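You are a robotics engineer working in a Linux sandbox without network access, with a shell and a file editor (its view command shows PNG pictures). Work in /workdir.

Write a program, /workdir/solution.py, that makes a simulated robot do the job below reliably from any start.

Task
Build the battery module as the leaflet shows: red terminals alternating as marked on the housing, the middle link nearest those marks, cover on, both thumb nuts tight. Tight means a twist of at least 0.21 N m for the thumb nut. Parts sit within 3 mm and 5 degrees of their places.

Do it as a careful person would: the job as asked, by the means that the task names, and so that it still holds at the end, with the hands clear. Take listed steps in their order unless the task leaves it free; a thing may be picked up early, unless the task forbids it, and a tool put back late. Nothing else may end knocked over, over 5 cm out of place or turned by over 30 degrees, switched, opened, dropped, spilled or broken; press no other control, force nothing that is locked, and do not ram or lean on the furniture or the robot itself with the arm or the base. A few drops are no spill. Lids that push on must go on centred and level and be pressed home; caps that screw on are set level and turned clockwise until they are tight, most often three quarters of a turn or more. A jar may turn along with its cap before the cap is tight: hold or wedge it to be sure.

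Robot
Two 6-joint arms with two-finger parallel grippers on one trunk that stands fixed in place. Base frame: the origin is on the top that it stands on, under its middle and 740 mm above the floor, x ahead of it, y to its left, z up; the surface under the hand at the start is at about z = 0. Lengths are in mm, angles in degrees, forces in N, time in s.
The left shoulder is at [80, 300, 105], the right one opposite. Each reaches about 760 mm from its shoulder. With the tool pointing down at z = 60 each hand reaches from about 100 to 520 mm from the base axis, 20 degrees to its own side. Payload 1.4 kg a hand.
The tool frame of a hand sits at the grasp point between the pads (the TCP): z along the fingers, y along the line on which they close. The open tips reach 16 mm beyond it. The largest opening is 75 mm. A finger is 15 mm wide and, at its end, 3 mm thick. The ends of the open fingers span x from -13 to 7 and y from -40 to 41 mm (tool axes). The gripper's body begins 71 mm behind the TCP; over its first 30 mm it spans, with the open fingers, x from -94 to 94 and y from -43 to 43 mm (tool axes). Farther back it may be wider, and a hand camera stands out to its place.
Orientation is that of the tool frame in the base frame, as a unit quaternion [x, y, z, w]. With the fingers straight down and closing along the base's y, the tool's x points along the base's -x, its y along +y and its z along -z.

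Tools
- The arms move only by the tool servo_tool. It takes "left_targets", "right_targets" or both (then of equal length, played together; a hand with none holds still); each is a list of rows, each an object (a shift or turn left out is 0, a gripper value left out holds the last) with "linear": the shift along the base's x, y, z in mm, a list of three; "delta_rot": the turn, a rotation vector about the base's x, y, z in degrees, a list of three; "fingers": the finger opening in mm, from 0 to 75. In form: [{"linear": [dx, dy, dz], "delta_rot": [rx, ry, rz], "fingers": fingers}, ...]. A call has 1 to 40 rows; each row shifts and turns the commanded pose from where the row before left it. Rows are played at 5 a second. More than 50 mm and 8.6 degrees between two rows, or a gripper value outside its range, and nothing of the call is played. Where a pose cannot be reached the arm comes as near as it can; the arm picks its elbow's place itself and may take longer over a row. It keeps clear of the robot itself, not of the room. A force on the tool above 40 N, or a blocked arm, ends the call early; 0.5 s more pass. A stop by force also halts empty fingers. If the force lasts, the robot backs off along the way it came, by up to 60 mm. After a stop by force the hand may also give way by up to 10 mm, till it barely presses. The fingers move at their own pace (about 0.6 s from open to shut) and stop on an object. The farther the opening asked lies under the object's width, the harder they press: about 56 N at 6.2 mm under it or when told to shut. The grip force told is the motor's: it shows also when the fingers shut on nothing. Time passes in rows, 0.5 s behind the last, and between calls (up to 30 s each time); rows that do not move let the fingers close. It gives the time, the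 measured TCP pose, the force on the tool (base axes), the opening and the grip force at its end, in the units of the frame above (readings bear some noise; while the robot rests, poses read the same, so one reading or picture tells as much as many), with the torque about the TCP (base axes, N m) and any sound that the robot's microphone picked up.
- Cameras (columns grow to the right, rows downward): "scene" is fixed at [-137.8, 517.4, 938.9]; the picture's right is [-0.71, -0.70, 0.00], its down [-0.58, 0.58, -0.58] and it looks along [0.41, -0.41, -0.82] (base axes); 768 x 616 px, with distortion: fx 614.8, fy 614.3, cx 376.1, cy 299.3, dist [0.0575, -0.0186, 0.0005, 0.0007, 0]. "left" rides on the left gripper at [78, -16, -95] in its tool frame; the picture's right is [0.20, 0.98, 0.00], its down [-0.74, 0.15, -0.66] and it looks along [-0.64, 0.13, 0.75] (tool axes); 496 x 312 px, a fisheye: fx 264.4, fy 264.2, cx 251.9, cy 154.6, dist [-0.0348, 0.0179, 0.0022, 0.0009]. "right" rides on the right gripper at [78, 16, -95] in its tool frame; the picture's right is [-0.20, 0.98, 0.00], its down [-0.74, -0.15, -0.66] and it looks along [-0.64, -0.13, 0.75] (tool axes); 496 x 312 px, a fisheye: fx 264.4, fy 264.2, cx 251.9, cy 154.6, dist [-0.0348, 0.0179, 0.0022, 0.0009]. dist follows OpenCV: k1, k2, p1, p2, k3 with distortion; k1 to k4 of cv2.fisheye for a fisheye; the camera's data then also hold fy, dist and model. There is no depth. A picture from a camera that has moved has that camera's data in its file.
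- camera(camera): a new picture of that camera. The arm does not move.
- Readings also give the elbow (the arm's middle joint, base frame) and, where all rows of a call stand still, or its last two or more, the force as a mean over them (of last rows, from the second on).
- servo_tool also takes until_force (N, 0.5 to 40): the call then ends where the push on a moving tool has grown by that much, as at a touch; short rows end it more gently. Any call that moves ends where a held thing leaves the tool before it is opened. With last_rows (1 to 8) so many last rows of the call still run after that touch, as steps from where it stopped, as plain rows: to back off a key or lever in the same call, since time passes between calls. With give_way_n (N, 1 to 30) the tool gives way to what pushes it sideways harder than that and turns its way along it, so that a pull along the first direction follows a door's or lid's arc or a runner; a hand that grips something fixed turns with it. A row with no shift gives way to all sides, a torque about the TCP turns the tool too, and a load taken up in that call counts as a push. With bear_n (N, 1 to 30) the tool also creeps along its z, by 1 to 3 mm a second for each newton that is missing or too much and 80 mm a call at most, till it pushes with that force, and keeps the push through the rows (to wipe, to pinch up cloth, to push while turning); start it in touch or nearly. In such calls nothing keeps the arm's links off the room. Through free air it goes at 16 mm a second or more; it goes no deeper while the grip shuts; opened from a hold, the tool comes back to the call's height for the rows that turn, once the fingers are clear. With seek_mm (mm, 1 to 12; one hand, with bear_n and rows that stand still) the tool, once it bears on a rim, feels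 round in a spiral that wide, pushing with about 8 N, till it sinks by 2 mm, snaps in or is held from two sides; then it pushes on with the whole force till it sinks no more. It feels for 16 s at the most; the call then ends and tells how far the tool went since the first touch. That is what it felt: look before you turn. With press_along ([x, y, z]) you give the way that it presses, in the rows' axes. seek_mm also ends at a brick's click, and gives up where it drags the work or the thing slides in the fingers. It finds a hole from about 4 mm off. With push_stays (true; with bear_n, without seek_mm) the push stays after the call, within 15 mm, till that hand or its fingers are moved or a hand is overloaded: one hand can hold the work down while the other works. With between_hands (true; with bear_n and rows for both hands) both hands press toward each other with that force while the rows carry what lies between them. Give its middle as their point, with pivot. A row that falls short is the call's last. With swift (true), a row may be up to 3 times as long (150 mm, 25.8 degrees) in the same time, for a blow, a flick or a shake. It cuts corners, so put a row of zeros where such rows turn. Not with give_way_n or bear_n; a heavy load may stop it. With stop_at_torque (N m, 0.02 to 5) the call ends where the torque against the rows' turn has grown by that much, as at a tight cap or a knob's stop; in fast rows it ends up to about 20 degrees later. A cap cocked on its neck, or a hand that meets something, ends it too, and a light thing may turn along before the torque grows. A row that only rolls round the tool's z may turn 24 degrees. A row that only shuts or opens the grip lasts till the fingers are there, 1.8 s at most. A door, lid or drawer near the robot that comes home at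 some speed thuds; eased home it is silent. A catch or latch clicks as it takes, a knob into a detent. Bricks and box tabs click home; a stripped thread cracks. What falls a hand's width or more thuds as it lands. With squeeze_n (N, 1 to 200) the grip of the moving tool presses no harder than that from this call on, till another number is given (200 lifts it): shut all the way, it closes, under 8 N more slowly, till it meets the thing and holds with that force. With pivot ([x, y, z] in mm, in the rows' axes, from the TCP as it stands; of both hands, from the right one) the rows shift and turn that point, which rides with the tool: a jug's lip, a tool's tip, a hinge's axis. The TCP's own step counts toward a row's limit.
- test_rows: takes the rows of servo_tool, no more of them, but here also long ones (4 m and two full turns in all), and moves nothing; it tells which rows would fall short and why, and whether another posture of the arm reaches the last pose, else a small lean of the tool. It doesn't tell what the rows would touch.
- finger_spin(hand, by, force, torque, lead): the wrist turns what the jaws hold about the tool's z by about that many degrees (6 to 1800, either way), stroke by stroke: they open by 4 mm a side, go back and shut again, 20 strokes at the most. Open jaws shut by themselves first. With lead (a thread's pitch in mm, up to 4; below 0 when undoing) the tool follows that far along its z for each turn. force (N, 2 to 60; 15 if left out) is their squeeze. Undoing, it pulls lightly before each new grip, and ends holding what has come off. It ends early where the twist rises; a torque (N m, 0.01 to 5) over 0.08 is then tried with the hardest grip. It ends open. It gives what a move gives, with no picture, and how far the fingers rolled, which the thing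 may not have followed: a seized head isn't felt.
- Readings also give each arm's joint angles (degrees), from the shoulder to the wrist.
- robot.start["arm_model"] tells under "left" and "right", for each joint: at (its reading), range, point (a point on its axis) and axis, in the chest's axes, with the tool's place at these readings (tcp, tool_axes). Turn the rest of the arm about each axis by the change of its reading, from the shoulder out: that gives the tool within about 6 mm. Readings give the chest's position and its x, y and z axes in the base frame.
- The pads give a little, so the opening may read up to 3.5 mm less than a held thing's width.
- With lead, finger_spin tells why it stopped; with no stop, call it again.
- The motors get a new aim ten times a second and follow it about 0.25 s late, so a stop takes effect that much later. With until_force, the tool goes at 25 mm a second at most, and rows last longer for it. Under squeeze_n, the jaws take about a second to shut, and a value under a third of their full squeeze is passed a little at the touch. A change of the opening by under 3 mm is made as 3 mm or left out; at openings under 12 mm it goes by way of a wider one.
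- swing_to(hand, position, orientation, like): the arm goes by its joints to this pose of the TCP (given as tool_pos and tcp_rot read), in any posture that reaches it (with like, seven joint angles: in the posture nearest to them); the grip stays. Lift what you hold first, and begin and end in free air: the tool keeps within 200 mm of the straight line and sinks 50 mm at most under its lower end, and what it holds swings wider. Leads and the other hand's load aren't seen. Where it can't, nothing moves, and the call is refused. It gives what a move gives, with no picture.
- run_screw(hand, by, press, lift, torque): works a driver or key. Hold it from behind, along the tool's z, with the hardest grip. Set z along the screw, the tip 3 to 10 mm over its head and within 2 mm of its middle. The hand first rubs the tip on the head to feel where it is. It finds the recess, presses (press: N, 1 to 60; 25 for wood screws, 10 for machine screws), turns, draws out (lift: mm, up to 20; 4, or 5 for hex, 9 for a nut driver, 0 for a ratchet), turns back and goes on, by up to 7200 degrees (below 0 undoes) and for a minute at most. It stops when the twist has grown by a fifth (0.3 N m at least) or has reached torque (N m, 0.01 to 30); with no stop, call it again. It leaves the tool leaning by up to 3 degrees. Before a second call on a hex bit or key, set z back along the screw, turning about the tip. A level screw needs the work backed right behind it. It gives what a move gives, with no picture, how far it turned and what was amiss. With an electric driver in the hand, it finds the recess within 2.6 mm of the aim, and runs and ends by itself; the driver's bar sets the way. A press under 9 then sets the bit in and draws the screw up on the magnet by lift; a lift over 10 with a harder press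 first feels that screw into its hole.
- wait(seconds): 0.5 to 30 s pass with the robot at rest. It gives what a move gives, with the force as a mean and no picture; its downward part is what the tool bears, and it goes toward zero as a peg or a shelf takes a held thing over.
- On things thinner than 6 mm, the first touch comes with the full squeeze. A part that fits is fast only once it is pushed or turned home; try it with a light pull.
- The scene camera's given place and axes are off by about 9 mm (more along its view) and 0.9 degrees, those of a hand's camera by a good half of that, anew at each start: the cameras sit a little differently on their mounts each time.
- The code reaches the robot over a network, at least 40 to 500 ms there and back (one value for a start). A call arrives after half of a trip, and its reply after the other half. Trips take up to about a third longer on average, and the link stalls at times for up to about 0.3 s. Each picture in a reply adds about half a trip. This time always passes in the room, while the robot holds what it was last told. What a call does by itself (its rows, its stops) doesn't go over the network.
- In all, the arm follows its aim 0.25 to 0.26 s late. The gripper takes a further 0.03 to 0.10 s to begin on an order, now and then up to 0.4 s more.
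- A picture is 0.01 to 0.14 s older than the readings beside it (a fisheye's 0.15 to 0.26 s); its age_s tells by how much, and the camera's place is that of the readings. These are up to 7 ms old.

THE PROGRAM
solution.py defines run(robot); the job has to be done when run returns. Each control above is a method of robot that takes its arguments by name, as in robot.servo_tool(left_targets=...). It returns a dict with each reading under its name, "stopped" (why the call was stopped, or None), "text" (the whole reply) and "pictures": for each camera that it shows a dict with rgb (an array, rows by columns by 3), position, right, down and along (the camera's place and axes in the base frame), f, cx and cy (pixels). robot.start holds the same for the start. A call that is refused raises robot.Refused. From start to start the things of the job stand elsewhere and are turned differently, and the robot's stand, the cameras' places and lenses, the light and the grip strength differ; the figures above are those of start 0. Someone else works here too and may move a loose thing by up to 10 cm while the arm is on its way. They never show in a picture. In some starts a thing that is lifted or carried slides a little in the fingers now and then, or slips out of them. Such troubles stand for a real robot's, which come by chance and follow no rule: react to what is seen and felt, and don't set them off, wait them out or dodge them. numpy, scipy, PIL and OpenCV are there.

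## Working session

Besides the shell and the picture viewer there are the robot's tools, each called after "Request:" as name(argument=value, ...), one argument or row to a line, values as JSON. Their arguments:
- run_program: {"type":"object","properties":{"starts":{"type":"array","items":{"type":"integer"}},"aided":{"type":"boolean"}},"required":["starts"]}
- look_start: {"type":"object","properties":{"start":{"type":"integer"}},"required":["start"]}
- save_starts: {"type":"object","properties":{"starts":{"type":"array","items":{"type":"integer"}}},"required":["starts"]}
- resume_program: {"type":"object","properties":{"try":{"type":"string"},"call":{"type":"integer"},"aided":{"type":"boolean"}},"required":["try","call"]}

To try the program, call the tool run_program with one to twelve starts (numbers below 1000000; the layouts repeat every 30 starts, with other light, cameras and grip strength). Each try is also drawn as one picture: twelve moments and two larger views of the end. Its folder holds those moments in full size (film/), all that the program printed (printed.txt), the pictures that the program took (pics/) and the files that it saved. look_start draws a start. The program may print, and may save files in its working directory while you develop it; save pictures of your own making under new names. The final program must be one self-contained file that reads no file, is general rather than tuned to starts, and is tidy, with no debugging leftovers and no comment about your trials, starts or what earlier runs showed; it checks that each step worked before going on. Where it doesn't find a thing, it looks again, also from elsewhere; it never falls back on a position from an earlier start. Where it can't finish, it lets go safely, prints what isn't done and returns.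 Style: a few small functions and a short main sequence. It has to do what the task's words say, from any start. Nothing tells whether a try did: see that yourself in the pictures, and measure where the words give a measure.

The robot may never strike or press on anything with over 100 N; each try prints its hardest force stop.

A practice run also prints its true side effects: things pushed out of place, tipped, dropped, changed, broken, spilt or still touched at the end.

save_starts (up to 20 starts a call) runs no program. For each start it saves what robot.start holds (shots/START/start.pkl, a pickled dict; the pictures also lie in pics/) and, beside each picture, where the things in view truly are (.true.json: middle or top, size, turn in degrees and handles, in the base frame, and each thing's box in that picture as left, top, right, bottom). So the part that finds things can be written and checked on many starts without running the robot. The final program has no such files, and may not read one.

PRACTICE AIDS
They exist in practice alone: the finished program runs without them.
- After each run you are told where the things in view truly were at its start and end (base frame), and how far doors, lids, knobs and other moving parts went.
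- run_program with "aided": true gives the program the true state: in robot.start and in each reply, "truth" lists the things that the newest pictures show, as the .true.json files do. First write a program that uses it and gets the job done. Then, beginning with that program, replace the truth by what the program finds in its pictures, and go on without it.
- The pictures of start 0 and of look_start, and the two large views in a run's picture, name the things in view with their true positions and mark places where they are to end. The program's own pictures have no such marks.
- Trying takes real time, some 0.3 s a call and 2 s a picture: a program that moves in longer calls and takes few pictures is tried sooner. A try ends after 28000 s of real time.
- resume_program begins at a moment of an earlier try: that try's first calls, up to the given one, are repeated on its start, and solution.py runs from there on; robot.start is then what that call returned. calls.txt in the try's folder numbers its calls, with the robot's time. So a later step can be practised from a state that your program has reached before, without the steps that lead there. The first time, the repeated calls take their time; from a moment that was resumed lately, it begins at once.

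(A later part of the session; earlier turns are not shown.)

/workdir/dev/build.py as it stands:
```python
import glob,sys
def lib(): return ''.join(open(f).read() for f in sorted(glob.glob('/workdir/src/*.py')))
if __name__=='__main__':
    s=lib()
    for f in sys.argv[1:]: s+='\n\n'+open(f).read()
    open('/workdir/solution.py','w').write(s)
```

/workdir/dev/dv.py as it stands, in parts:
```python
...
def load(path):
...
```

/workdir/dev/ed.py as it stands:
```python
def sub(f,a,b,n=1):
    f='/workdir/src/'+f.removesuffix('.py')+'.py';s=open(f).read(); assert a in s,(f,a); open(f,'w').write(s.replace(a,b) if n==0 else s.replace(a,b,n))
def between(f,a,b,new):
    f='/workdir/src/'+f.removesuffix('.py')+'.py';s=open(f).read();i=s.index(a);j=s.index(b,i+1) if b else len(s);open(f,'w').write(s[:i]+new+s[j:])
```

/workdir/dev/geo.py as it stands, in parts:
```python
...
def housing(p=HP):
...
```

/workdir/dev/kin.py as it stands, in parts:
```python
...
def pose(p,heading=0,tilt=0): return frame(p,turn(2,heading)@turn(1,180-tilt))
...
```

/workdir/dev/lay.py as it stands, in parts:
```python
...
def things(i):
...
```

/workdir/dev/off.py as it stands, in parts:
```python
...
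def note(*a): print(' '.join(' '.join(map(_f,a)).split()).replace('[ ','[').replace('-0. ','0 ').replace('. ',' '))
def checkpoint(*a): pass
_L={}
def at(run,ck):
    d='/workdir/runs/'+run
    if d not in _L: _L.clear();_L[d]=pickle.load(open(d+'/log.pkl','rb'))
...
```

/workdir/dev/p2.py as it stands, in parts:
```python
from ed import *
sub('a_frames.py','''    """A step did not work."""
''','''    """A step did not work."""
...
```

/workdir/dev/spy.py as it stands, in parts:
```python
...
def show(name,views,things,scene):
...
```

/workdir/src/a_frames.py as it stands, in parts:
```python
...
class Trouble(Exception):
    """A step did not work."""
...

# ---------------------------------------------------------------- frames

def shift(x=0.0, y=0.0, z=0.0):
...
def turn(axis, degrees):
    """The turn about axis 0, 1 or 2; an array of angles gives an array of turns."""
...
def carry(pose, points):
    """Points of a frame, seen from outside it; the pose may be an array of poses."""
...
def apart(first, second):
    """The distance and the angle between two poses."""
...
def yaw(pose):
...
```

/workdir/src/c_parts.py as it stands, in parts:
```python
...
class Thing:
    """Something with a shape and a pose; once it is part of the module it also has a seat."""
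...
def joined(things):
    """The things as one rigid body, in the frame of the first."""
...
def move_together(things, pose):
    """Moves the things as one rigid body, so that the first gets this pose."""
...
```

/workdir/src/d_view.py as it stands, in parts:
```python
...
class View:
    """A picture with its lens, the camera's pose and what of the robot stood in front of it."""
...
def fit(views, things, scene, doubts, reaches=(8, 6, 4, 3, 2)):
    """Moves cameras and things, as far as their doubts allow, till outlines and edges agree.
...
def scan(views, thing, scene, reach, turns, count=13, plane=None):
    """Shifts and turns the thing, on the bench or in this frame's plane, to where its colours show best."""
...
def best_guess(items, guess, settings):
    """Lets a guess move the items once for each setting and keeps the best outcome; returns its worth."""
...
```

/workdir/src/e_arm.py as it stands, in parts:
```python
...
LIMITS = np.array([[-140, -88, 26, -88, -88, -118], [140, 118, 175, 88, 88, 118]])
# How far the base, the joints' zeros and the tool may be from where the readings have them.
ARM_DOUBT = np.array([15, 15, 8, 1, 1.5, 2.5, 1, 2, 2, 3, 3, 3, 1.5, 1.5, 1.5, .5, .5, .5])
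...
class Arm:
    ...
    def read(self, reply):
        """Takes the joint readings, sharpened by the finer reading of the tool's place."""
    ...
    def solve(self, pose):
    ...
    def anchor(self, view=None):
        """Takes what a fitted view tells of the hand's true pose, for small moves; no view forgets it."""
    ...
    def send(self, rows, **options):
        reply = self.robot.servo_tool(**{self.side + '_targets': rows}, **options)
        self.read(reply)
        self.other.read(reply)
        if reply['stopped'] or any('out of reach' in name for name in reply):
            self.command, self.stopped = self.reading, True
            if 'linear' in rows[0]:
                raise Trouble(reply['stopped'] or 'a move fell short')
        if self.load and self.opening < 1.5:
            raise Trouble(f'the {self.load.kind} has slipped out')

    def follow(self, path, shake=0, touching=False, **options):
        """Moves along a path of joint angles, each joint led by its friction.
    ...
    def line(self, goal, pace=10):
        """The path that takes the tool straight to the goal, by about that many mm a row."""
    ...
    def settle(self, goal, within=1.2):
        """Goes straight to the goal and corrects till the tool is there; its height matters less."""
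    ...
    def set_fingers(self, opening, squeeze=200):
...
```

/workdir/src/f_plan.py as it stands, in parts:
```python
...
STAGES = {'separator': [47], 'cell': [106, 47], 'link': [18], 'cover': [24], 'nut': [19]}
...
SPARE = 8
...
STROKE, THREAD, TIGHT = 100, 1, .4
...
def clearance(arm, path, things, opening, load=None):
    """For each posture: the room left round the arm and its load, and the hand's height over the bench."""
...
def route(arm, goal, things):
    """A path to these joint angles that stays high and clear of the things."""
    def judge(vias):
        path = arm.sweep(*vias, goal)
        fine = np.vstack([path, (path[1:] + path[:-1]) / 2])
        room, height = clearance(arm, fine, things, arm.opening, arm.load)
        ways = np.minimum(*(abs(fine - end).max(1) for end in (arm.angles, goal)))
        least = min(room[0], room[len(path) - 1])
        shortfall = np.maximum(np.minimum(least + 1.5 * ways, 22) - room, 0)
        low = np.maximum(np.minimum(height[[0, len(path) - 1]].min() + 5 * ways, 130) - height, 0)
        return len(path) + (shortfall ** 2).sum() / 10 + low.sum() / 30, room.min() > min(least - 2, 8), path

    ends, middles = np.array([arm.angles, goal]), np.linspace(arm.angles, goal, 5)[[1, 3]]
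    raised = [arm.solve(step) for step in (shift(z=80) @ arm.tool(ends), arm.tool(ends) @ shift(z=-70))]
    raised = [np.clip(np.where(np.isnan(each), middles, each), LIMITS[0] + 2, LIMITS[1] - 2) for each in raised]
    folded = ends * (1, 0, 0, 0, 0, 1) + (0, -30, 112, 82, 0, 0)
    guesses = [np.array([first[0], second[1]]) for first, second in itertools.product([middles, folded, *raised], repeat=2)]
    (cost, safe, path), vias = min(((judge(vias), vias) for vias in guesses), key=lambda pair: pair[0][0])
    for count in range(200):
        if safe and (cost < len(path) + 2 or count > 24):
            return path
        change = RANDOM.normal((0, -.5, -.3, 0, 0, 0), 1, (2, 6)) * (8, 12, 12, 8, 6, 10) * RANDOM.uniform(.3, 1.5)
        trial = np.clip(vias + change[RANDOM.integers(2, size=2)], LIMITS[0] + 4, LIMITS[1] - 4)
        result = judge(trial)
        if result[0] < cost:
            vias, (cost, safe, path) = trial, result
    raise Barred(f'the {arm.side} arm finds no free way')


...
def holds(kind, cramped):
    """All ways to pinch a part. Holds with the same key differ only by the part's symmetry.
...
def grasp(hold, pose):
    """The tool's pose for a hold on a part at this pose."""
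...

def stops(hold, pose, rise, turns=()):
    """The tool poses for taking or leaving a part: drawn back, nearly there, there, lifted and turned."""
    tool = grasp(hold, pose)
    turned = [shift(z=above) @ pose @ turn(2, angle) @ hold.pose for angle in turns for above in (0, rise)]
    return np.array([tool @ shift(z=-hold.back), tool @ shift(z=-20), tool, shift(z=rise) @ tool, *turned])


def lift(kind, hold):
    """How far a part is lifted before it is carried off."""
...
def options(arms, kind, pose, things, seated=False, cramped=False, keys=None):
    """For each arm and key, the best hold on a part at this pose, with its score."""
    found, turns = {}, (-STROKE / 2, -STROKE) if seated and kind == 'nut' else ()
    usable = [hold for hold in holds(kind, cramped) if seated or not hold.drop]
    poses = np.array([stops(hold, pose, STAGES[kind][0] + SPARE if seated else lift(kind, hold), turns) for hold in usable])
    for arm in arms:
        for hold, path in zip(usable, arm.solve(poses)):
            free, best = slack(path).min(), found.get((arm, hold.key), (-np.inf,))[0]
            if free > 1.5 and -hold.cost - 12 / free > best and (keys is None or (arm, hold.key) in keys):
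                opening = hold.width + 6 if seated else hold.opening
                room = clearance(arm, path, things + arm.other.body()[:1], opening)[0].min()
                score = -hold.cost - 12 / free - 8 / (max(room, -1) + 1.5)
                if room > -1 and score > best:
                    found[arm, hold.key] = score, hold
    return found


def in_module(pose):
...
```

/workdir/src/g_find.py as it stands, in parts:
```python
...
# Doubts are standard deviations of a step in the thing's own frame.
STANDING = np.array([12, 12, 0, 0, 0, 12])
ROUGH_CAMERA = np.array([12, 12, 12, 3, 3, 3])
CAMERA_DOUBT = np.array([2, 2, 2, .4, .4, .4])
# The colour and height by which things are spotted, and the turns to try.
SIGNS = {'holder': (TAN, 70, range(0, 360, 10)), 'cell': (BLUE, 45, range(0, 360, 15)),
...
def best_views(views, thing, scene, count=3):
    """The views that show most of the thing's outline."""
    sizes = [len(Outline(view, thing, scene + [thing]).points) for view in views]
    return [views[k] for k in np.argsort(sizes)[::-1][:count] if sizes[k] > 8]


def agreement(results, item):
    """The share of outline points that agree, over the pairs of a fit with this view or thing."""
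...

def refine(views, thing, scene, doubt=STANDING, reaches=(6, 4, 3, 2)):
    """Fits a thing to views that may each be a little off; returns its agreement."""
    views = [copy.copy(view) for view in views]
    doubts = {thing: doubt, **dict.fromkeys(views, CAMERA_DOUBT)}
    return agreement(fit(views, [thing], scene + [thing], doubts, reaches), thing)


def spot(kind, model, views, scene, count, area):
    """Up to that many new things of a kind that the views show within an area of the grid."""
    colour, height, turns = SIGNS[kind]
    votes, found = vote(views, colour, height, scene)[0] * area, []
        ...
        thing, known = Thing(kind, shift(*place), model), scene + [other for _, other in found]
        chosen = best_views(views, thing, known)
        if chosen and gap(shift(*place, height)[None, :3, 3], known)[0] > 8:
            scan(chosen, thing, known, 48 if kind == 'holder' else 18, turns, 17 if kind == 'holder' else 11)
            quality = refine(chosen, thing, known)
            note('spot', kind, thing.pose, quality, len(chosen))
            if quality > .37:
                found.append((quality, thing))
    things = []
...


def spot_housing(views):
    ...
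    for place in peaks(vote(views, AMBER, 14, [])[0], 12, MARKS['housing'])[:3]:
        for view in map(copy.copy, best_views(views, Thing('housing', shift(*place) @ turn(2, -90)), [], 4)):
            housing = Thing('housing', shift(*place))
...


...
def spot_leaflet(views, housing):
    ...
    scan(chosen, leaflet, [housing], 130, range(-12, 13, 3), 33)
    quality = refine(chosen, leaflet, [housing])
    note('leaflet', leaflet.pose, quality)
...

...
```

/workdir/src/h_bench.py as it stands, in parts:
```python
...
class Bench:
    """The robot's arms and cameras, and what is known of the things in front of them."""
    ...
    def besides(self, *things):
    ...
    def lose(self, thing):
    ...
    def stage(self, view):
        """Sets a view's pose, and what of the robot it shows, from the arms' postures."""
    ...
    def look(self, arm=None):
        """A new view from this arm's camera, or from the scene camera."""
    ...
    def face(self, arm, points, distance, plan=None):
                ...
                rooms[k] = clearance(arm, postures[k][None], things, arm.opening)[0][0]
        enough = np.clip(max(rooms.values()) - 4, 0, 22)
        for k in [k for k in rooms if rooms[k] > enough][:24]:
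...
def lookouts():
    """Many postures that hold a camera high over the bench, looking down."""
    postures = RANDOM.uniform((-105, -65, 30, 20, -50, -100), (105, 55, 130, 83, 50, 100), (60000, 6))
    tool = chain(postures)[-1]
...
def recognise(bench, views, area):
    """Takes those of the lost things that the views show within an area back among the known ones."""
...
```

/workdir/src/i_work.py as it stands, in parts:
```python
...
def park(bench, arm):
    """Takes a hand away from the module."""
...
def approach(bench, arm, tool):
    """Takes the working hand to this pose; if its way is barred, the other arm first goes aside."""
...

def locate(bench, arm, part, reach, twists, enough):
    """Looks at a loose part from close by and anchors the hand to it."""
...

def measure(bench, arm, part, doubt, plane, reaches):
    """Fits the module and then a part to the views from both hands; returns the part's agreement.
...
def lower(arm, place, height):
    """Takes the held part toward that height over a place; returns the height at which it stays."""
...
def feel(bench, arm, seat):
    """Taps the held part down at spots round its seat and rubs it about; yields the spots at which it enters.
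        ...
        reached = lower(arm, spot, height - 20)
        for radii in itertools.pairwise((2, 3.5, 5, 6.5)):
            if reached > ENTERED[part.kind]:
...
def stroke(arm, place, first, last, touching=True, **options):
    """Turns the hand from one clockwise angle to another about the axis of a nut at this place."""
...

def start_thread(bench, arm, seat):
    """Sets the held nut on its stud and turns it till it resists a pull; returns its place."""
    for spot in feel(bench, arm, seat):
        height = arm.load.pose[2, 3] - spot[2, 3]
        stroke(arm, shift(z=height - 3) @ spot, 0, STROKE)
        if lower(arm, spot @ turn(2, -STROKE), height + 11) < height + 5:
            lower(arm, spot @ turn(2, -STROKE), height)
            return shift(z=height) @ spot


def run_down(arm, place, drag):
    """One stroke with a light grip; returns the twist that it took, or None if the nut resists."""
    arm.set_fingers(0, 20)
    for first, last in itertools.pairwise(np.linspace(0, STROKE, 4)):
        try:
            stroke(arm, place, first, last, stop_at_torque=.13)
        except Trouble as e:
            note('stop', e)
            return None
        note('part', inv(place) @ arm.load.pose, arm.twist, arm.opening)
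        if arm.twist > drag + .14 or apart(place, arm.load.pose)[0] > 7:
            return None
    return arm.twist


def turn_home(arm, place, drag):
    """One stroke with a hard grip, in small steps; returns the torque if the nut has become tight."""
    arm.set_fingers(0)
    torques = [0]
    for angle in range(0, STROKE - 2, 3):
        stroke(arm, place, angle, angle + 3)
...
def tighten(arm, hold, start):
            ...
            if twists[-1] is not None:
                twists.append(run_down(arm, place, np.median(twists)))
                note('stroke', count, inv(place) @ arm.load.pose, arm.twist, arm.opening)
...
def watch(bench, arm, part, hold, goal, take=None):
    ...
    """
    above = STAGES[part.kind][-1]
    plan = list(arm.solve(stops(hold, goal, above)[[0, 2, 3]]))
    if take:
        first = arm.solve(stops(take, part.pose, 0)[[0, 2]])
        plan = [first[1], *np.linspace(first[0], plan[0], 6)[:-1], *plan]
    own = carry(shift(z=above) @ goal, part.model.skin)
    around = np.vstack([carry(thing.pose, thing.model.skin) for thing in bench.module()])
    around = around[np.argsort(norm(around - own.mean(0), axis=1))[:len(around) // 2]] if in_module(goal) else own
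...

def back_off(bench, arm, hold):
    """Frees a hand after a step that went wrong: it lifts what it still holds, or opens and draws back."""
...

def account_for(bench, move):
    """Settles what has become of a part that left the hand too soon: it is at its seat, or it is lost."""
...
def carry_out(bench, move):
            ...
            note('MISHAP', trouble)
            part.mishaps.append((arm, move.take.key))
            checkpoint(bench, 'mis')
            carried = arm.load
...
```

```bash
cd /workdir/dev; cat > e28.py <<'E'
from ed import *
# A
between('e_arm','''        if reply['stopped'] or any(''','''        if self.load and self.opening''','''        moving = 'linear' in rows[0]
        if reply['stopped'] or moving and any('out of reach' in name for name in reply):
            self.command, self.stopped = self.reading, True
            if moving:
                raise Trouble(reply['stopped'] or 'a move fell short')
''')
# B
sub('e_arm','''# How far the base, the joints''','''ROOMY = LIMITS + np.outer((1, -1), (4, 4, 18, 6, 6, 6))
# How far the base, the joints''')
sub('f_plan','''middles, each), LIMITS[0] + 2, LIMITS[1] - 2)''','''middles, each), *ROOMY)''')
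sub('f_plan','''size=2)], LIMITS[0] + 4, LIMITS[1] - 4)''','''size=2)], *ROOMY)''')
sub('h_bench','(-105, -65, 30, 20, -50, -100), (105, 55, 130, 83, 50, 100)','(-105, -65, 38, 20, -50, -100), (105, 55, 130, 82, 50, 100)')
# I
sub('h_bench','np.clip(max(rooms.values()) - 4, 0, 22)','np.clip(max(rooms.values()) - 4, -12, 22)')
# C
sub('f_plan','''def stops(hold, pose, rise, turns=()):
    """The tool poses for taking or leaving a part: drawn back, nearly there, there, lifted and turned."""
    tool = grasp(hold, pose)
''','''def stops(kind, hold, pose, seated=False):
    """The tool poses for taking or leaving a part: drawn back, nearly there, there, lifted and turned."""
    tool, rise = grasp(hold, pose), STAGES[kind][0] + SPARE if seated else lift(kind, hold)
    turns = (-STROKE / 2, -STROKE) if seated and kind == 'nut' else ()
''')
sub('f_plan','''    found, turns = {}, (-STROKE / 2, -STROKE) if seated and kind == 'nut' else ()
    usable = [hold for hold in holds(kind, cramped) if seated or not hold.drop]
    poses = np.array([stops(hold, pose, STAGES[kind][0] + SPARE if seated else lift(kind, hold), turns) for hold in usable])
''','''    found, usable = {}, [hold for hold in holds(kind, cramped) if seated or not hold.drop]
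    poses = np.array([stops(kind, hold, pose, seated) for hold in usable])
''')
sub('i_work','''    above = STAGES[part.kind][-1]
    plan = list(arm.solve(stops(hold, goal, above)[[0, 2, 3]]))
    if take:
        first = arm.solve(stops(take, part.pose, 0)[[0, 2]])
        plan = [first[1], *np.linspace(first[0], plan[0], 6)[:-1], *plan]
    own = carry(shift(z=above) @ goal, part.model.skin)
''','''    lined_up = shift(z=STAGES[part.kind][-1]) @ goal
    plan = [*arm.solve(stops(part.kind, hold, goal, in_module(goal))), arm.solve(lined_up @ hold.pose)]
    if take:
        first = arm.solve(stops(part.kind, take, part.pose))
        plan = [first[2], *np.linspace(first[0], plan[0], 6)[:-1], *plan]
    own = carry(lined_up, part.model.skin)
''')
# D
between('i_work','def back_off(','def account_for(','''def withdraw(bench, arm):
    """Takes the hand out of a tight place, a load upward and empty fingers backward; False if it sticks."""
    for _ in range(6):
        if clearance(arm, arm.angles[None], bench.besides(arm.load), arm.opening, arm.load)[0][0] > 12:
            break
        start = arm.tool()
        for goal in [shift(z=20) @ start, start @ shift(z=-20)][::1 if arm.load else -1]:
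            with contextlib.suppress(Trouble):
                arm.follow(arm.line(goal, 8), touching=True)
                if apart(start, arm.tool())[0] < 6:
                    return False
                break
    return True


def back_off(bench, arm, hold):
    """Frees a hand after a step that went wrong: it lifts what it still holds, or opens and draws back."""
    park(bench, arm.other)
    with contextlib.suppress(Trouble):
        arm.send([{}])
    if not (arm.load and max(hold.width - 6, 1.5) < arm.opening < hold.width + 5 and withdraw(bench, arm)):
        arm.load = None
        arm.set_fingers(min(arm.opening + 12, 75))
        withdraw(bench, arm)
    with contextlib.suppress(Trouble):
        arm.follow([arm.angles] * 2, shake=8)


''')
# E, G
between('i_work','def locate(','def measure(','''def locate(bench, arm, part, reach, turns, enough):
    """Looks at a loose part from close by and anchors the hand to it."""
    checkpoint(bench, 'loc')
    view, group = bench.look(arm), bench.group(part)
    body, others = joined(group), bench.besides(*group)
    quality = pinpoint([view], body, others, reach, 1.2, turns)
    note('locate', part.kind, quality, inv(group[0].pose) @ body.pose, inv(arm.tool() @ arm.mount) @ view.pose)
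    show('loc', [view], [body], others + [body])
    if quality < enough:
        bench.lose(part)
        raise Trouble(f'the {part.kind} is no longer where it was')
    change = apart(group[0].pose, body.pose)
    move_together(group, body.pose)
    if (change > (20, 7)).any():
        raise Moved(f'the {part.kind} stands otherwise than it seemed')
    arm.anchor(view)


def pick(bench, arm, part, hold):
    """Takes a loose part and lifts it clear."""
    if clearance(arm, arm.angles[None], bench.things, hold.opening)[0][0] > 5:
        arm.set_fingers(hold.opening)
    approach(bench, arm, grasp(hold, part.pose) @ shift(z=-hold.back))
    if abs(arm.opening - hold.opening) > 2:
        arm.set_fingers(hold.opening)
    locate(bench, arm, part, 16, OTHER_TURNS, .33)
    arm.settle(grasp(hold, part.pose) @ shift(z=-24), 3)
    locate(bench, arm, part, 8, (), .16)
    arm.settle(grasp(hold, part.pose) @ shift(z=-7), 1.5)
    arm.settle(grasp(hold, part.pose), 1.6)
    arm.set_fingers(0)
    note('gripped', arm.opening, arm.reply[arm.side + '_grasp_force'], inv(grasp(hold, part.pose)) @ arm.tool())
    if not max(hold.width - 3.8, 1.5) < arm.opening < hold.width + (.8 if hold.width > 50 else 3):
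        bench.lose(part)
        raise Trouble(f'the {part.kind} is not square between the fingers')
    arm.load, arm.hold, arm.grip = part, hold, inv(hold.pose)
    arm.follow(arm.line(shift(z=lift(part.kind, hold)) @ arm.tool(), 8))
    arm.anchor()


''')
sub('a_frames','''# ---------------------------------------------------------------- frames''','''class Moved(Trouble):
    """A part is not where the plan has it."""


# ---------------------------------------------------------------- frames''')
sub('i_work','''            part.mishaps.append((arm, move.take.key))
''','''            part.mishaps += [] if isinstance(trouble, Moved) else [(arm, move.take.key)]
''')
between('g_find','def refine(','def spot(','''def pinpoint(views, thing, scene, reach, twist, turns=()):
    """Fits a standing thing, and views that may each be a little off; returns its agreement.

    A box can look much the same at two turns, so the fit is also begun from these other turns.
    """
    def guess(angle):
        scan(views, thing, scene, reach, [0] if angle is None else angle + np.array([-5, 0, 5]), reach + 1)
        doubt = np.array([reach, reach, 0, 0, 0, (twist if angle is None else 8) * (thing.kind != 'nut')])
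        results = fit(views, [thing], scene + [thing], {thing: doubt, **dict.fromkeys(views, CAMERA_DOUBT)})
        note('guess', angle, agreement(results, thing), yaw(thing.pose))
        return agreement(results, thing) - (0 if angle is None else .05)

    return best_guess([*views, thing], guess, [None, *(() if thing.kind == 'nut' else turns)])


''')
sub('g_find','''STANDING = np.array([12, 12, 0, 0, 0, 12])
''','')
sub('g_find','''# The colour and height by which''','''OTHER_TURNS = range(-45, 46, 15)
# The colour and height by which''')
sub('g_find','''        chosen = best_views(views, thing, known)
''','''        chosen = best_views(views, thing, known)
''')
sub('g_find','''    return [views[k] for k in np.argsort(sizes)''','''    return [copy.copy(views[k]) for k in np.argsort(sizes)''')
sub('g_find','"""The views that show most of','"""Copies of the views that show most of')
sub('g_find','''for view in map(copy.copy, best_views(views, Thing('housing', shift(*place) @ turn(2, -90)), [], 4)):''','''for view in best_views(views, Thing('housing', shift(*place) @ turn(2, -90)), [], 4):''')
sub('g_find','''            quality = refine(chosen, thing, known)
''','''            quality = pinpoint(chosen, thing, known, 8, 12)
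            if .25 < quality < .6:
                quality = pinpoint(chosen, thing, known, 8, 12, OTHER_TURNS)
''')
sub('g_find','''    quality = refine(chosen, leaflet, [housing])''','''    quality = pinpoint(chosen, leaflet, [housing], 8, 12)''')
# F
between('i_work','def start_thread(','def turn_home(','''def start_thread(bench, arm, seat):
    """Sets the held nut on its stud and turns it till it resists a light pull; returns its place."""
    for spot in feel(bench, arm, seat):
        height = arm.load.pose[2, 3] - spot[2, 3]
        with contextlib.suppress(Trouble):
            stroke(arm, shift(z=height - 3) @ spot, 0, STROKE)
        turned, free = spot @ turn(2, yaw(inv(spot) @ arm.load.pose)), False
        with contextlib.suppress(Trouble):
            free = lower(arm, turned, height + 11) > height + 5
            lower(arm, turned, height + 11 * free)
        if not free:
            return shift(z=height) @ spot


def run_down(arm, place, drag, wary):
    """One stroke with a light grip; returns the twist that it took, or None if the nut resists."""
    arm.set_fingers(0, 20)
    for first, last in itertools.pairwise(np.linspace(0, STROKE, 4 if wary else 2)):
        try:
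            stroke(arm, place, first, last, stop_at_torque=.13 if wary else .4)
        except Trouble as e:
            note('stop', e)
            return None
        note('part', inv(place) @ arm.load.pose, arm.twist, arm.opening)
        if arm.twist > drag + .14 or apart(place, arm.load.pose)[0] > 7:
            return None
    return arm.twist


''')
sub('i_work','run_down(arm, place, np.median(twists)))','run_down(arm, place, np.median(twists), wary=count > 14))')
# H
sub('i_work','itertools.pairwise((2, 3.5, 5, 6.5))','itertools.pairwise((1.5, 2.5, 3.5, 4.5, 5.5))')
E
python3 e28.py; grep -n "refine\|STANDING" /workdir/src/*.py
cat > t50.py <<'E'
# the survey's search again, on logged views
import off,glob,sys,copy,os
from off import *
off.note=off.show=lambda *a:None
def logged(b,L,upto):
    views=[];arms=b.arms
    keep=[(a.angles,a.opening,a.load) for a in arms]
    for a in arms: a.load=None;a.anchor()
    for n,kw,r in L[:upto+1]:
        if n!='camera':
            for a in arms: a.read(r)
        else:
            a={'left':arms[0],'right':arms[1]}.get(kw['camera'])
            v=View(r['pictures'][kw['camera']],a);v.postures={e:(e.angles,e.opening) for e in arms};views.append(b.stage(v))
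    return views
if __name__=='__main__':
  for run in sys.argv[1:]:
    ck=min([os.path.basename(f)[:-4] for f in glob.glob('/workdir/runs/%s/ck*.pkl'%run)],key=lambda s:int(s[2:]))
    b=at(run,ck);L=off._L['/workdir/runs/'+run];t0=time.time()
    views=logged(b,L,25)
    b.things=b.things[:4];b.lost=Bench(b.robot).lost
    Q={}
    off.note=lambda *a:Q.__setitem__(tuple(a[2][:2,3].round(3)),a[3]) if a[0]=='spot' else None
    recognise(b,views,b.area)
    T=L[0][2]['truth']+[t for l in L[:26] for t in l[2].get('truth',[])]
    h=[t for t in T if 'housing' in t['name']][0];Hh=shift(*h['centre'][:2])@turn(2,h['yaw'])@inv(b.housing.pose)
    out=[]
    for t in b.things[4:]:
        if t.kind=='separator': continue
        p=Hh@t.pose;x=min([x for x in T if x['name'].endswith(t.kind)],key=lambda x:norm(p[:2,3]-x['centre'][:2]))
        per={'cell':360,'nut':1e-6}.get(t.kind,180);ey=(yaw(p)-x['yaw']+per/2)%per-per/2
        out.append('%s %.2f %.0f/%.0f'%(t.kind[:2],Q[tuple(t.pose[:2,3].round(3))],norm(p[:2,3]-x['centre'][:2]),ey))
    print(run,'|'.join(out),'lost',[t.kind for t in b.lost],'%.0fs'%(time.time()-t0),flush=True)
E
export OMP_NUM_THREADS=1 OPENBLAS_NUM_THREADS=1; (python3 t50.py 027_start112 027_start92 027_start110 027_start99 027_start98 027_start97 > /tmp/k1.txt 2>&1 & python3 t50.py 023_start62 023_start67 023_start69 023_start80 023_start82 023_start96 > /tmp/k2.txt 2>&1; wait); cat /tmp/k1.txt /tmp/k2.txt
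```

```text
027_start112 ho 0.73 3/0|ce 0.74 0/0|ce 0.70 0/0|ce 0.54 6/-1|co 0.42 1/0|li 0.68 1/-0|li 0.56 2/-0|nu 0.55 1/0|nu 0.47 3/0 lost ['cell', 'link'] 28s
027_start92 ho 0.85 4/0|ce 0.84 1/1|ce 0.82 4/1|ce 0.82 3/-0|ce 0.73 3/0|co 0.52 2/0|li 0.72 2/-0|li 0.70 1/0|li 0.67 0/1|nu 0.70 3/0|nu 0.65 0/0 lost [] 25s
027_start110 ho 0.71 2/-0|ce 0.75 2/-0|ce 0.72 3/1|ce 0.70 3/-0|ce 0.67 1/1|co 0.49 1/1|li 0.72 2/-0|li 0.65 1/1|li 0.64 2/-0|nu 0.65 1/-0|nu 0.62 2/-0 lost [] 35s
027_start99 ho 0.82 4/-0|ce 0.78 5/-1|ce 0.77 3/-0|ce 0.75 2/-0|ce 0.68 5/-0|co 0.40 2/-0|li 0.72 2/-1|li 0.72 2/-0|li 0.70 2/-0|nu 0.69 1/-0 lost ['nut'] 21s
027_start98 ho 0.77 1/0|ce 0.75 4/1|ce 0.67 5/0|ce 0.63 3/1|ce 0.44 18/-177|co 0.61 2/-0|li 0.74 2/0|li 0.72 2/-0|li 0.68 2/-0|nu 0.74 1/-0|nu 0.43 1/-0 lost [] 22s
027_start97 ho 0.82 3/0|ce 0.83 3/-0|ce 0.79 2/-1|ce 0.76 2/0|ce 0.66 4/-0|co 0.45 1/-0|li 0.74 2/-0|li 0.71 2/-1|li 0.67 2/0|nu 0.66 0/-0|nu 0.55 2/-0 lost [] 23s
023_start62 ho 0.83 3/-0|ce 0.81 1/-0|ce 0.80 1/1|ce 0.80 3/1|ce 0.72 2/0|co 0.49 1/0|li 0.75 3/1|li 0.68 1/0|li 0.68 1/-1|nu 0.68 4/0|nu 0.66 1/0 lost [] 26s
023_start67 ho 0.81 3/0|ce 0.82 1/-0|ce 0.76 4/1|ce 0.76 1/0|ce 0.66 1/-1|co 0.60 2/-0|li 0.70 2/0|li 0.68 3/-0|li 0.66 1/-1|nu 0.66 1/0|nu 0.53 2/0 lost [] 32s
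023_start69 ho 0.71 1/0|ce 0.73 3/-0|ce 0.72 3/-1|ce 0.72 5/-1|ce 0.70 3/-1|co 0.40 1/-2|li 0.72 1/0|li 0.67 4/-1|li 0.67 10/-1|nu 0.72 0/0|nu 0.58 2/0 lost [] 25s
023_start80 ho 0.66 1/0|ce 0.81 2/-0|ce 0.77 1/1|ce 0.73 1/0|ce 0.73 2/1|co 0.45 1/0|li 0.73 2/-0|li 0.71 2/-0|li 0.69 3/0|nu 0.64 2/0|nu 0.58 1/0 lost [] 24s
023_start82 ho 0.80 2/0|ce 0.82 2/-0|ce 0.82 1/0|ce 0.78 4/-2|ce 0.65 21/-2|co 0.46 0/-0|li 0.73 1/-1|li 0.68 0/-0|li 0.68 12/1|nu 0.66 2/0|nu 0.47 1/0 lost [] 31s
023_start96 ho 0.72 1/0|ce 0.81 2/-0|ce 0.78 3/-1|ce 0.76 4/-0|co 0.52 2/-0|li 0.75 1/-0|li 0.72 3/1|li 0.69 2/-0|nu 0.59 1/-0|nu 0.52 5/-0 lost ['cell'] 26s
```

```bash
cd /workdir; ls; wc -l src/*; ls dev | head -100; ls runs 2>/dev/null | tail
```

```text
dev
pics
runs
shots
solution.py
src
start0
   88 src/a_frames.py
   75 src/b_shapes.py
   88 src/c_parts.py
  242 src/d_view.py
  197 src/e_arm.py
  259 src/f_plan.py
  129 src/g_find.py
  223 src/h_bench.py
  395 src/i_work.py
   16 src/j_main.py
 1712 total
a.png
b.png
ba.py
build.py
cal1.pkl
cal2.pkl
cam.py
ckname.py
dims.json
dims2.json
dv.py
dv2.py
e1.py
e21.py
e22.py
e23.py
e24.py
e25.py
e26.py
e27.py
e28.py
ed.py
ev.py
ev0.py
ev2.py
explib.py
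fake.py
fing.py
geo.py
hba.pkl
hsv.pkl
hviews.pkl
kin.py
kin2.py
l0.png
l1.png
lay.py
lg.py
m0.png
m1.png
m2.png
mont.py
nt.sh
o1.txt
o2.txt
off.py
p1.py
p2.py
plot.py
rp.py
spy.py
t1.py
t10.py
t11.py
t12.py
t13.py
t14.py
t15.py
t16.py
t17.py
t18.py
t19.py
t2.py
t20.py
t21.py
t22.py
t23.py
t24.py
t25.py
t26.py
t27.py
t28.py
t29.py
t3.py
t30.py
t31.py
t32.py
t33.py
t34.py
t35.py
t36.py
t4.py
t40.py
t41.py
t42.py
t43.py
t44.py
t45.py
t46.py
t47.py
t48.py
t49.py
t5.py
t50.py
t6.py
t7.py
t8.py
t9.py
vis.py
x1.py
024_start0
024_start42
025_start69
026_start69
027_start110
027_start112
027_start92
027_start97
027_start98
027_start99
```

```bash
cd /workdir/src; cat a_frames.py b_shapes.py c_parts.py
```

```text
"""Builds the battery module: separators, cells, links, cover, thumb nuts.

Every part has a solid model whose outline is fitted to the edges in the pictures. The housing
is the landmark that calibrates the arms. Lengths are in mm and angles in degrees.
"""
import contextlib
import copy
import functools
import itertools
from collections import namedtuple

import cv2
import numpy as np
from numpy.linalg import inv, norm
from scipy.spatial.transform import Rotation


class Trouble(Exception):
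    """A step did not work."""


class Barred(Trouble):
    """An arm has no free way."""


class Moved(Trouble):
    """A part is not where the plan has it."""


# ---------------------------------------------------------------- frames

def shift(x=0.0, y=0.0, z=0.0):
    pose = np.eye(4)
    pose[:3, 3] = x, y, z
    return pose


def turn(axis, degrees):
    """The turn about axis 0, 1 or 2; an array of angles gives an array of turns."""
    angle = np.radians(degrees)
    i, j = (axis + 1) % 3, (axis + 2) % 3
    pose = np.tile(np.eye(4), np.shape(angle) + (1, 1))
    pose[..., i, i] = pose[..., j, j] = np.cos(angle)
    pose[..., j, i] = np.sin(angle)
    pose[..., i, j] = -np.sin(angle)
    return pose


def frame(position, axes):
    pose = shift(*position)
    pose[:3, :3] = axes
    return pose


def to_pose(step):
    """The pose for a step of six numbers: a shift and a rotation vector."""
    return frame(step[:3], Rotation.from_rotvec(step[3:], degrees=True).as_matrix())


def to_step(pose):
    spin = Rotation.from_matrix(pose[..., :3, :3]).as_rotvec(degrees=True)
    return np.concatenate([pose[..., :3, 3], spin], -1)


def carry(pose, points):
    """Points of a frame, seen from outside it; the pose may be an array of poses."""
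    return np.asarray(points, float) @ pose[..., :3, :3].swapaxes(-1, -2) + pose[..., None, :3, 3]


def blend(first, second, share):
    """The pose that share of the way from the first to the second."""
    return first @ to_pose(share * to_step(inv(first) @ second))


def apart(first, second):
    """The distance and the angle between two poses."""
    step = to_step(inv(first) @ second)
    return np.array([norm(step[:3]), norm(step[3:])])


def yaw(pose):
    return np.degrees(np.arctan2(pose[1, 0], pose[0, 0]))


def unit(vectors):
    return vectors / (norm(vectors, axis=-1, keepdims=True) + 1e-12)


# ---------------------------------------------------------------- shapes

# OTHER stands for any colour; BULK is for rough shapes, whose outlines are not fitted.
TABLE, STEEL, BLACK, AMBER, RED, BLUE, TAN, ORANGE, COPPER, BRASS, YELLOW, PAPER, OTHER, BULK = range(14)


def prism(corners, bottom, top, colour):
    return [(x, y, bottom) for x, y in corners], [(x, y, top) for x, y in corners], colour


def box(x, y, length, width, bottom, top, colour):
    signs = (-1, -1), (1, -1), (1, 1), (-1, 1)
    return prism([(x + i * length / 2, y + j * width / 2) for i, j in signs], bottom, top, colour)


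def rod(x, y, radius, bottom, top, colour, sides=12):
    angles = np.arange(sides) * 2 * np.pi / sides
    return prism(np.c_[x + radius * np.cos(angles), y + radius * np.sin(angles)], bottom, top, colour)


class Model:
    """Convex solids, each given by its bottom ring, top ring and colour, with a margin to keep."""

    def __init__(self, solids, margin=0):
        self.margin = margin
        self.solids = [(np.array(low, float), np.array(high, float), colour) for low, high, colour in solids]
        normals, offsets, edges = [], [], []
        for low, high, _ in self.solids:
            low2, high2 = np.roll(low, -1, 0), np.roll(high, -1, 0)
            faces = np.vstack([np.cross(high2 - low, high - low2),
                               np.cross(low, low2).sum(0), np.cross(high, high2).sum(0)])
            middles = np.vstack([(low + low2 + high + high2) / 4, low.mean(0), high.mean(0)])
            faces = unit(faces * ((middles - middles[-2:].mean(0)) * faces).sum(1, keepdims=True))
            normals.append(faces)
            offsets.append((faces * middles).sum(1))
            sides = faces[:-2]
            for edge in ((low, low2, sides, faces[-2]), (high, high2, sides, faces[-1]),
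                         (low, high, sides, np.roll(sides, 1, 0))):
                edges.append(np.stack(np.broadcast_arrays(*edge), 1))
        self.first_face = np.cumsum([0] + [len(faces) for faces in normals[:-1]])
        self.normals, self.offsets, self.edges = np.vstack(normals), np.concatenate(offsets), np.vstack(edges)
        self.colours = np.array([colour for _, _, colour in solids])
        self.edge_colours = np.repeat(self.colours, [3 * len(low) for low, _, _ in solids])
        self.low, self.high = self.edges[:, 0].min(0), self.edges[:, 0].max(0)
        self.middle, self.radius = (self.low + self.high) / 2, norm(self.high - self.low) / 2

    def distance(self, points):
        """How far the points lie outside (negative: inside); near corners it errs on the low side."""
        return np.maximum.reduceat(points @ self.normals.T - self.offsets, self.first_face, 1).min(1)

    def cast(self, pose, rays):
        """Depth and colour where rays from the origin first meet the model at this pose."""
        slopes = (rays @ pose[:3, :3] @ self.normals.T).astype(np.float32)
        slopes[slopes == 0] = 1e-9
        depths = (self.offsets - self.normals @ inv(pose)[:3, 3]).astype(np.float32) / slopes
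        enter = np.maximum.reduceat(np.where(slopes < 0, depths, 0), self.first_face, 1)
        leave = np.minimum.reduceat(np.where(slopes > 0, depths, 1e5), self.first_face, 1)
        enter[enter >= leave] = np.inf
        return enter.min(1), self.colours[enter.argmin(1)]

    def skin(self):
        """Points all over the surface."""
        points, spacing = [], 9 + 1.3 * self.margin
        for low, high, _ in self.solids:
            quads = [(low[k - 1], low[k], high[k - 1], high[k]) for k in range(len(low))]
            quads += [ring[np.array([0, 1, 3, 2]) * len(ring) // 4] for ring in (low, high)]
            for a, b, c, d in quads:
                for t in np.linspace(0, 1, int(max(norm(c - a), norm(d - b)) / spacing) + 2):
                    start, end = a + t * (c - a), b + t * (d - b)
                    points.append(np.linspace(start, end, int(norm(end - start) / spacing) + 2))
        points = np.vstack(points)
        return points[np.unique(np.round(points / (0.6 * spacing)), axis=0, return_index=True)[1]]


PITCH, FLOOR, RIM, POST, SHOULDER, STUD = 38.3, 16, 55.5, 102.5, 132.5, 148
CELL_TOP, TERMINAL, ROW, COVER_THICK = 98, 108, 16, 5
SLOTS = [shift(x, 0, 8) for x in (-42, 0, 42)]
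BOTH = -1, 1
# The leaflet's steps, with the seats in the housing's frame; its marks are on the side of negative y.
SEATS = {
    'separator': [shift(k * PITCH, 0, FLOOR) for k in (-1, 0, 1)],
    'cell': [shift((k - 1.5) * PITCH, 0, FLOOR) @ turn(2, 180 * k) for k in range(4)],
    'link': [shift(k * PITCH, ROW if k else -ROW, FLOOR + CELL_TOP) for k in (-1, 0, 1)],
    'cover': [shift(0, 0, SHOULDER)],
    'nut': [shift(POST * i, 0, SHOULDER + COVER_THICK) for i in BOTH]}

MODELS = {
    'housing': Model(
        [box(0, 0, 287.4, 127.3, 0, 6, STEEL), box(0, 0, 240, 100, 6, FLOOR, STEEL)]
        + [box(100 * i, 57 * j, 28.7, 12, 6, 17, AMBER) for i in BOTH for j in BOTH]
        + [box(127.6 * i, 0, 12, 58.8, 6, 17, AMBER) for i in BOTH]
        + [box(0, 30.7 * j, 149, 3.5, FLOOR, RIM, BLACK) for j in BOTH]
        + [box(72.8 * i, 0, 3.5, 64.8, FLOOR, RIM, BLACK) for i in BOTH]
        + [box(k * PITCH, 0, 11, 62, FLOOR, RIM - 2, BLACK) for k in (-1, 0, 1)]
        + [box(k * PITCH, -32.4, 28, .4, 22.8, 44.7, RED) for k in (-1.5, .5)]
        + [rod(POST * i, 0, 7.25, FLOOR, SHOULDER, STEEL, 6) for i in BOTH]
        + [rod(POST * i, 0, 3, SHOULDER, STUD, STEEL, 8) for i in BOTH]),
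    'leaflet': Model(
        [([(-210, -95, 0), (210, -95, 0), (210, -88, 0), (-210, -88, 0)],
          [(-210, 56, 262), (210, 56, 262), (210, 63, 262), (-210, 63, 262)], PAPER),
         box(0, 4, 420, 184, 0, 3, BULK), box(0, 20, 300, 8, 0, 180, BULK)]),
    'holder': Model([box(0, 0, 123, 70, 0, 7.5, STEEL), box(0, 0, 99, 69, 7.5, 32, STEEL)]),
    'separator': Model([box(0, 0, 4, 55.4, 0, 93.7, TAN)]),
    'cell': Model(
        [box(0, 0, 25.6, 55.4, 0, 96, BLUE), box(0, 0, 24.5, 54, 96, 96.3, STEEL),
         box(0, -ROW, 21.3, 20.3, 96, CELL_TOP, RED), box(0, ROW, 21.3, 20.3, 96, CELL_TOP, BLACK)]
        + [rod(0, ROW * j, 3.5, CELL_TOP, TERMINAL, STEEL, 8) for j in BOTH]),
    'link': Model(
        [box(0, 0, 56, 17, 0, 2, COPPER), box(0, 0, 17.3, 16.5, 2, 16.5, ORANGE)]
        + [rod(19.1 * i, 0, 4.9, 1.9, 2.1, OTHER) for i in BOTH]),
    'cover': Model(
        [box(0, 0, 232, 58, 4.5, COVER_THICK, OTHER), box(0, 0, 60, 12.4, COVER_THICK, 25, BLACK)]
        + [prism([(82 * i - 7.3, -7), (82 * i + 7.3, -7), (82 * i, 6.5)], 5, 5.1, YELLOW) for i in BOTH]),
    'nut': Model([rod(0, 0, 14.1, 5, 16, BRASS, 20), rod(0, 0, 6, 0, 5, BULK, 8), rod(0, 0, 3.1, 16, 16.1, BLACK, 8)]),
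    'mast': Model([rod(0, 0, 50, 0, 45, BULK), rod(0, 0, 42, 45, 75, BULK),
                   (rod(0, 0, 26, 75, 650, BULK, 8)[0], rod(-200, 0, 30, 75, 650, BULK, 8)[1], BULK)]),
    'wall': Model([box(0, 100, 2000, 200, 0, 900, BULK)]),
}

# Cuts through a finger, from its tip: z, front and back x, inner and outer y beyond the gap.
FINGER_CUTS = [(14.2, 5.7, -5.5, .1, 2.9), (-1.6, 5.7, -19.6, .2, 5.5),
               (-15.1, 6.1, -32, 1.1, 8.1), (-51, 6.1, -64.3, 3.2, 23.1)]


def finger(sign):
    rings = [[(front, sign * inner, z), (front, sign * outer, z), (back, sign * outer, z), (back, sign * inner, z)]
             for z, front, back, inner, outer in FINGER_CUTS]
    solids = [(low, high, BLACK) for low, high in zip(rings, rings[1:])]
    return Model(solids + [box(-45, sign * 14, 103, 26, -68, -51, BULK)])


FINGERS = {sign: finger(sign) for sign in BOTH}
GRIPPER = Model([box(-42, 0, 94, 90, -95, -66, BULK), rod(-44, 0, 32, -170, -95, BULK, 8)], 6)
CAMERA = Model([box(0, 0, 30, 30, -26, 4, BULK)], 4)
LINKS = [Model([rod(0, 0, 54, -105, 40, BULK)], 3)] + [Model([solid], 15) for solid in (
    box(0, 0, 64, 84, 25, 295, BULK), box(-52, 0, 76, 70, -20, 275, BULK),
    box(0, 0, 64, 70, -25, 50, BULK), box(-32, 0, 126, 60, -30, 30, BULK))]


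class Thing:
    """Something with a shape and a pose; once it is part of the module it also has a seat."""

    def __init__(self, kind, pose, model=None, margin=0):
        self.kind, self.pose, self.model, self.margin = kind, pose, model or MODELS[kind], margin
        self.seat, self.mishaps = None, []


def joined(things):
    """The things as one rigid body, in the frame of the first."""
    slots = [inv(things[0].pose) @ thing.pose for thing in things]
    solids = [(carry(slot, low), carry(slot, high), colour)
              for thing, slot in zip(things, slots) for low, high, colour in thing.model.solids]
    return Thing(things[0].kind, things[0].pose, Model(solids))


def move_together(things, pose):
    """Moves the things as one rigid body, so that the first gets this pose."""
    change = pose @ inv(things[0].pose)
    for thing in things:
        thing.pose = change @ thing.pose
```

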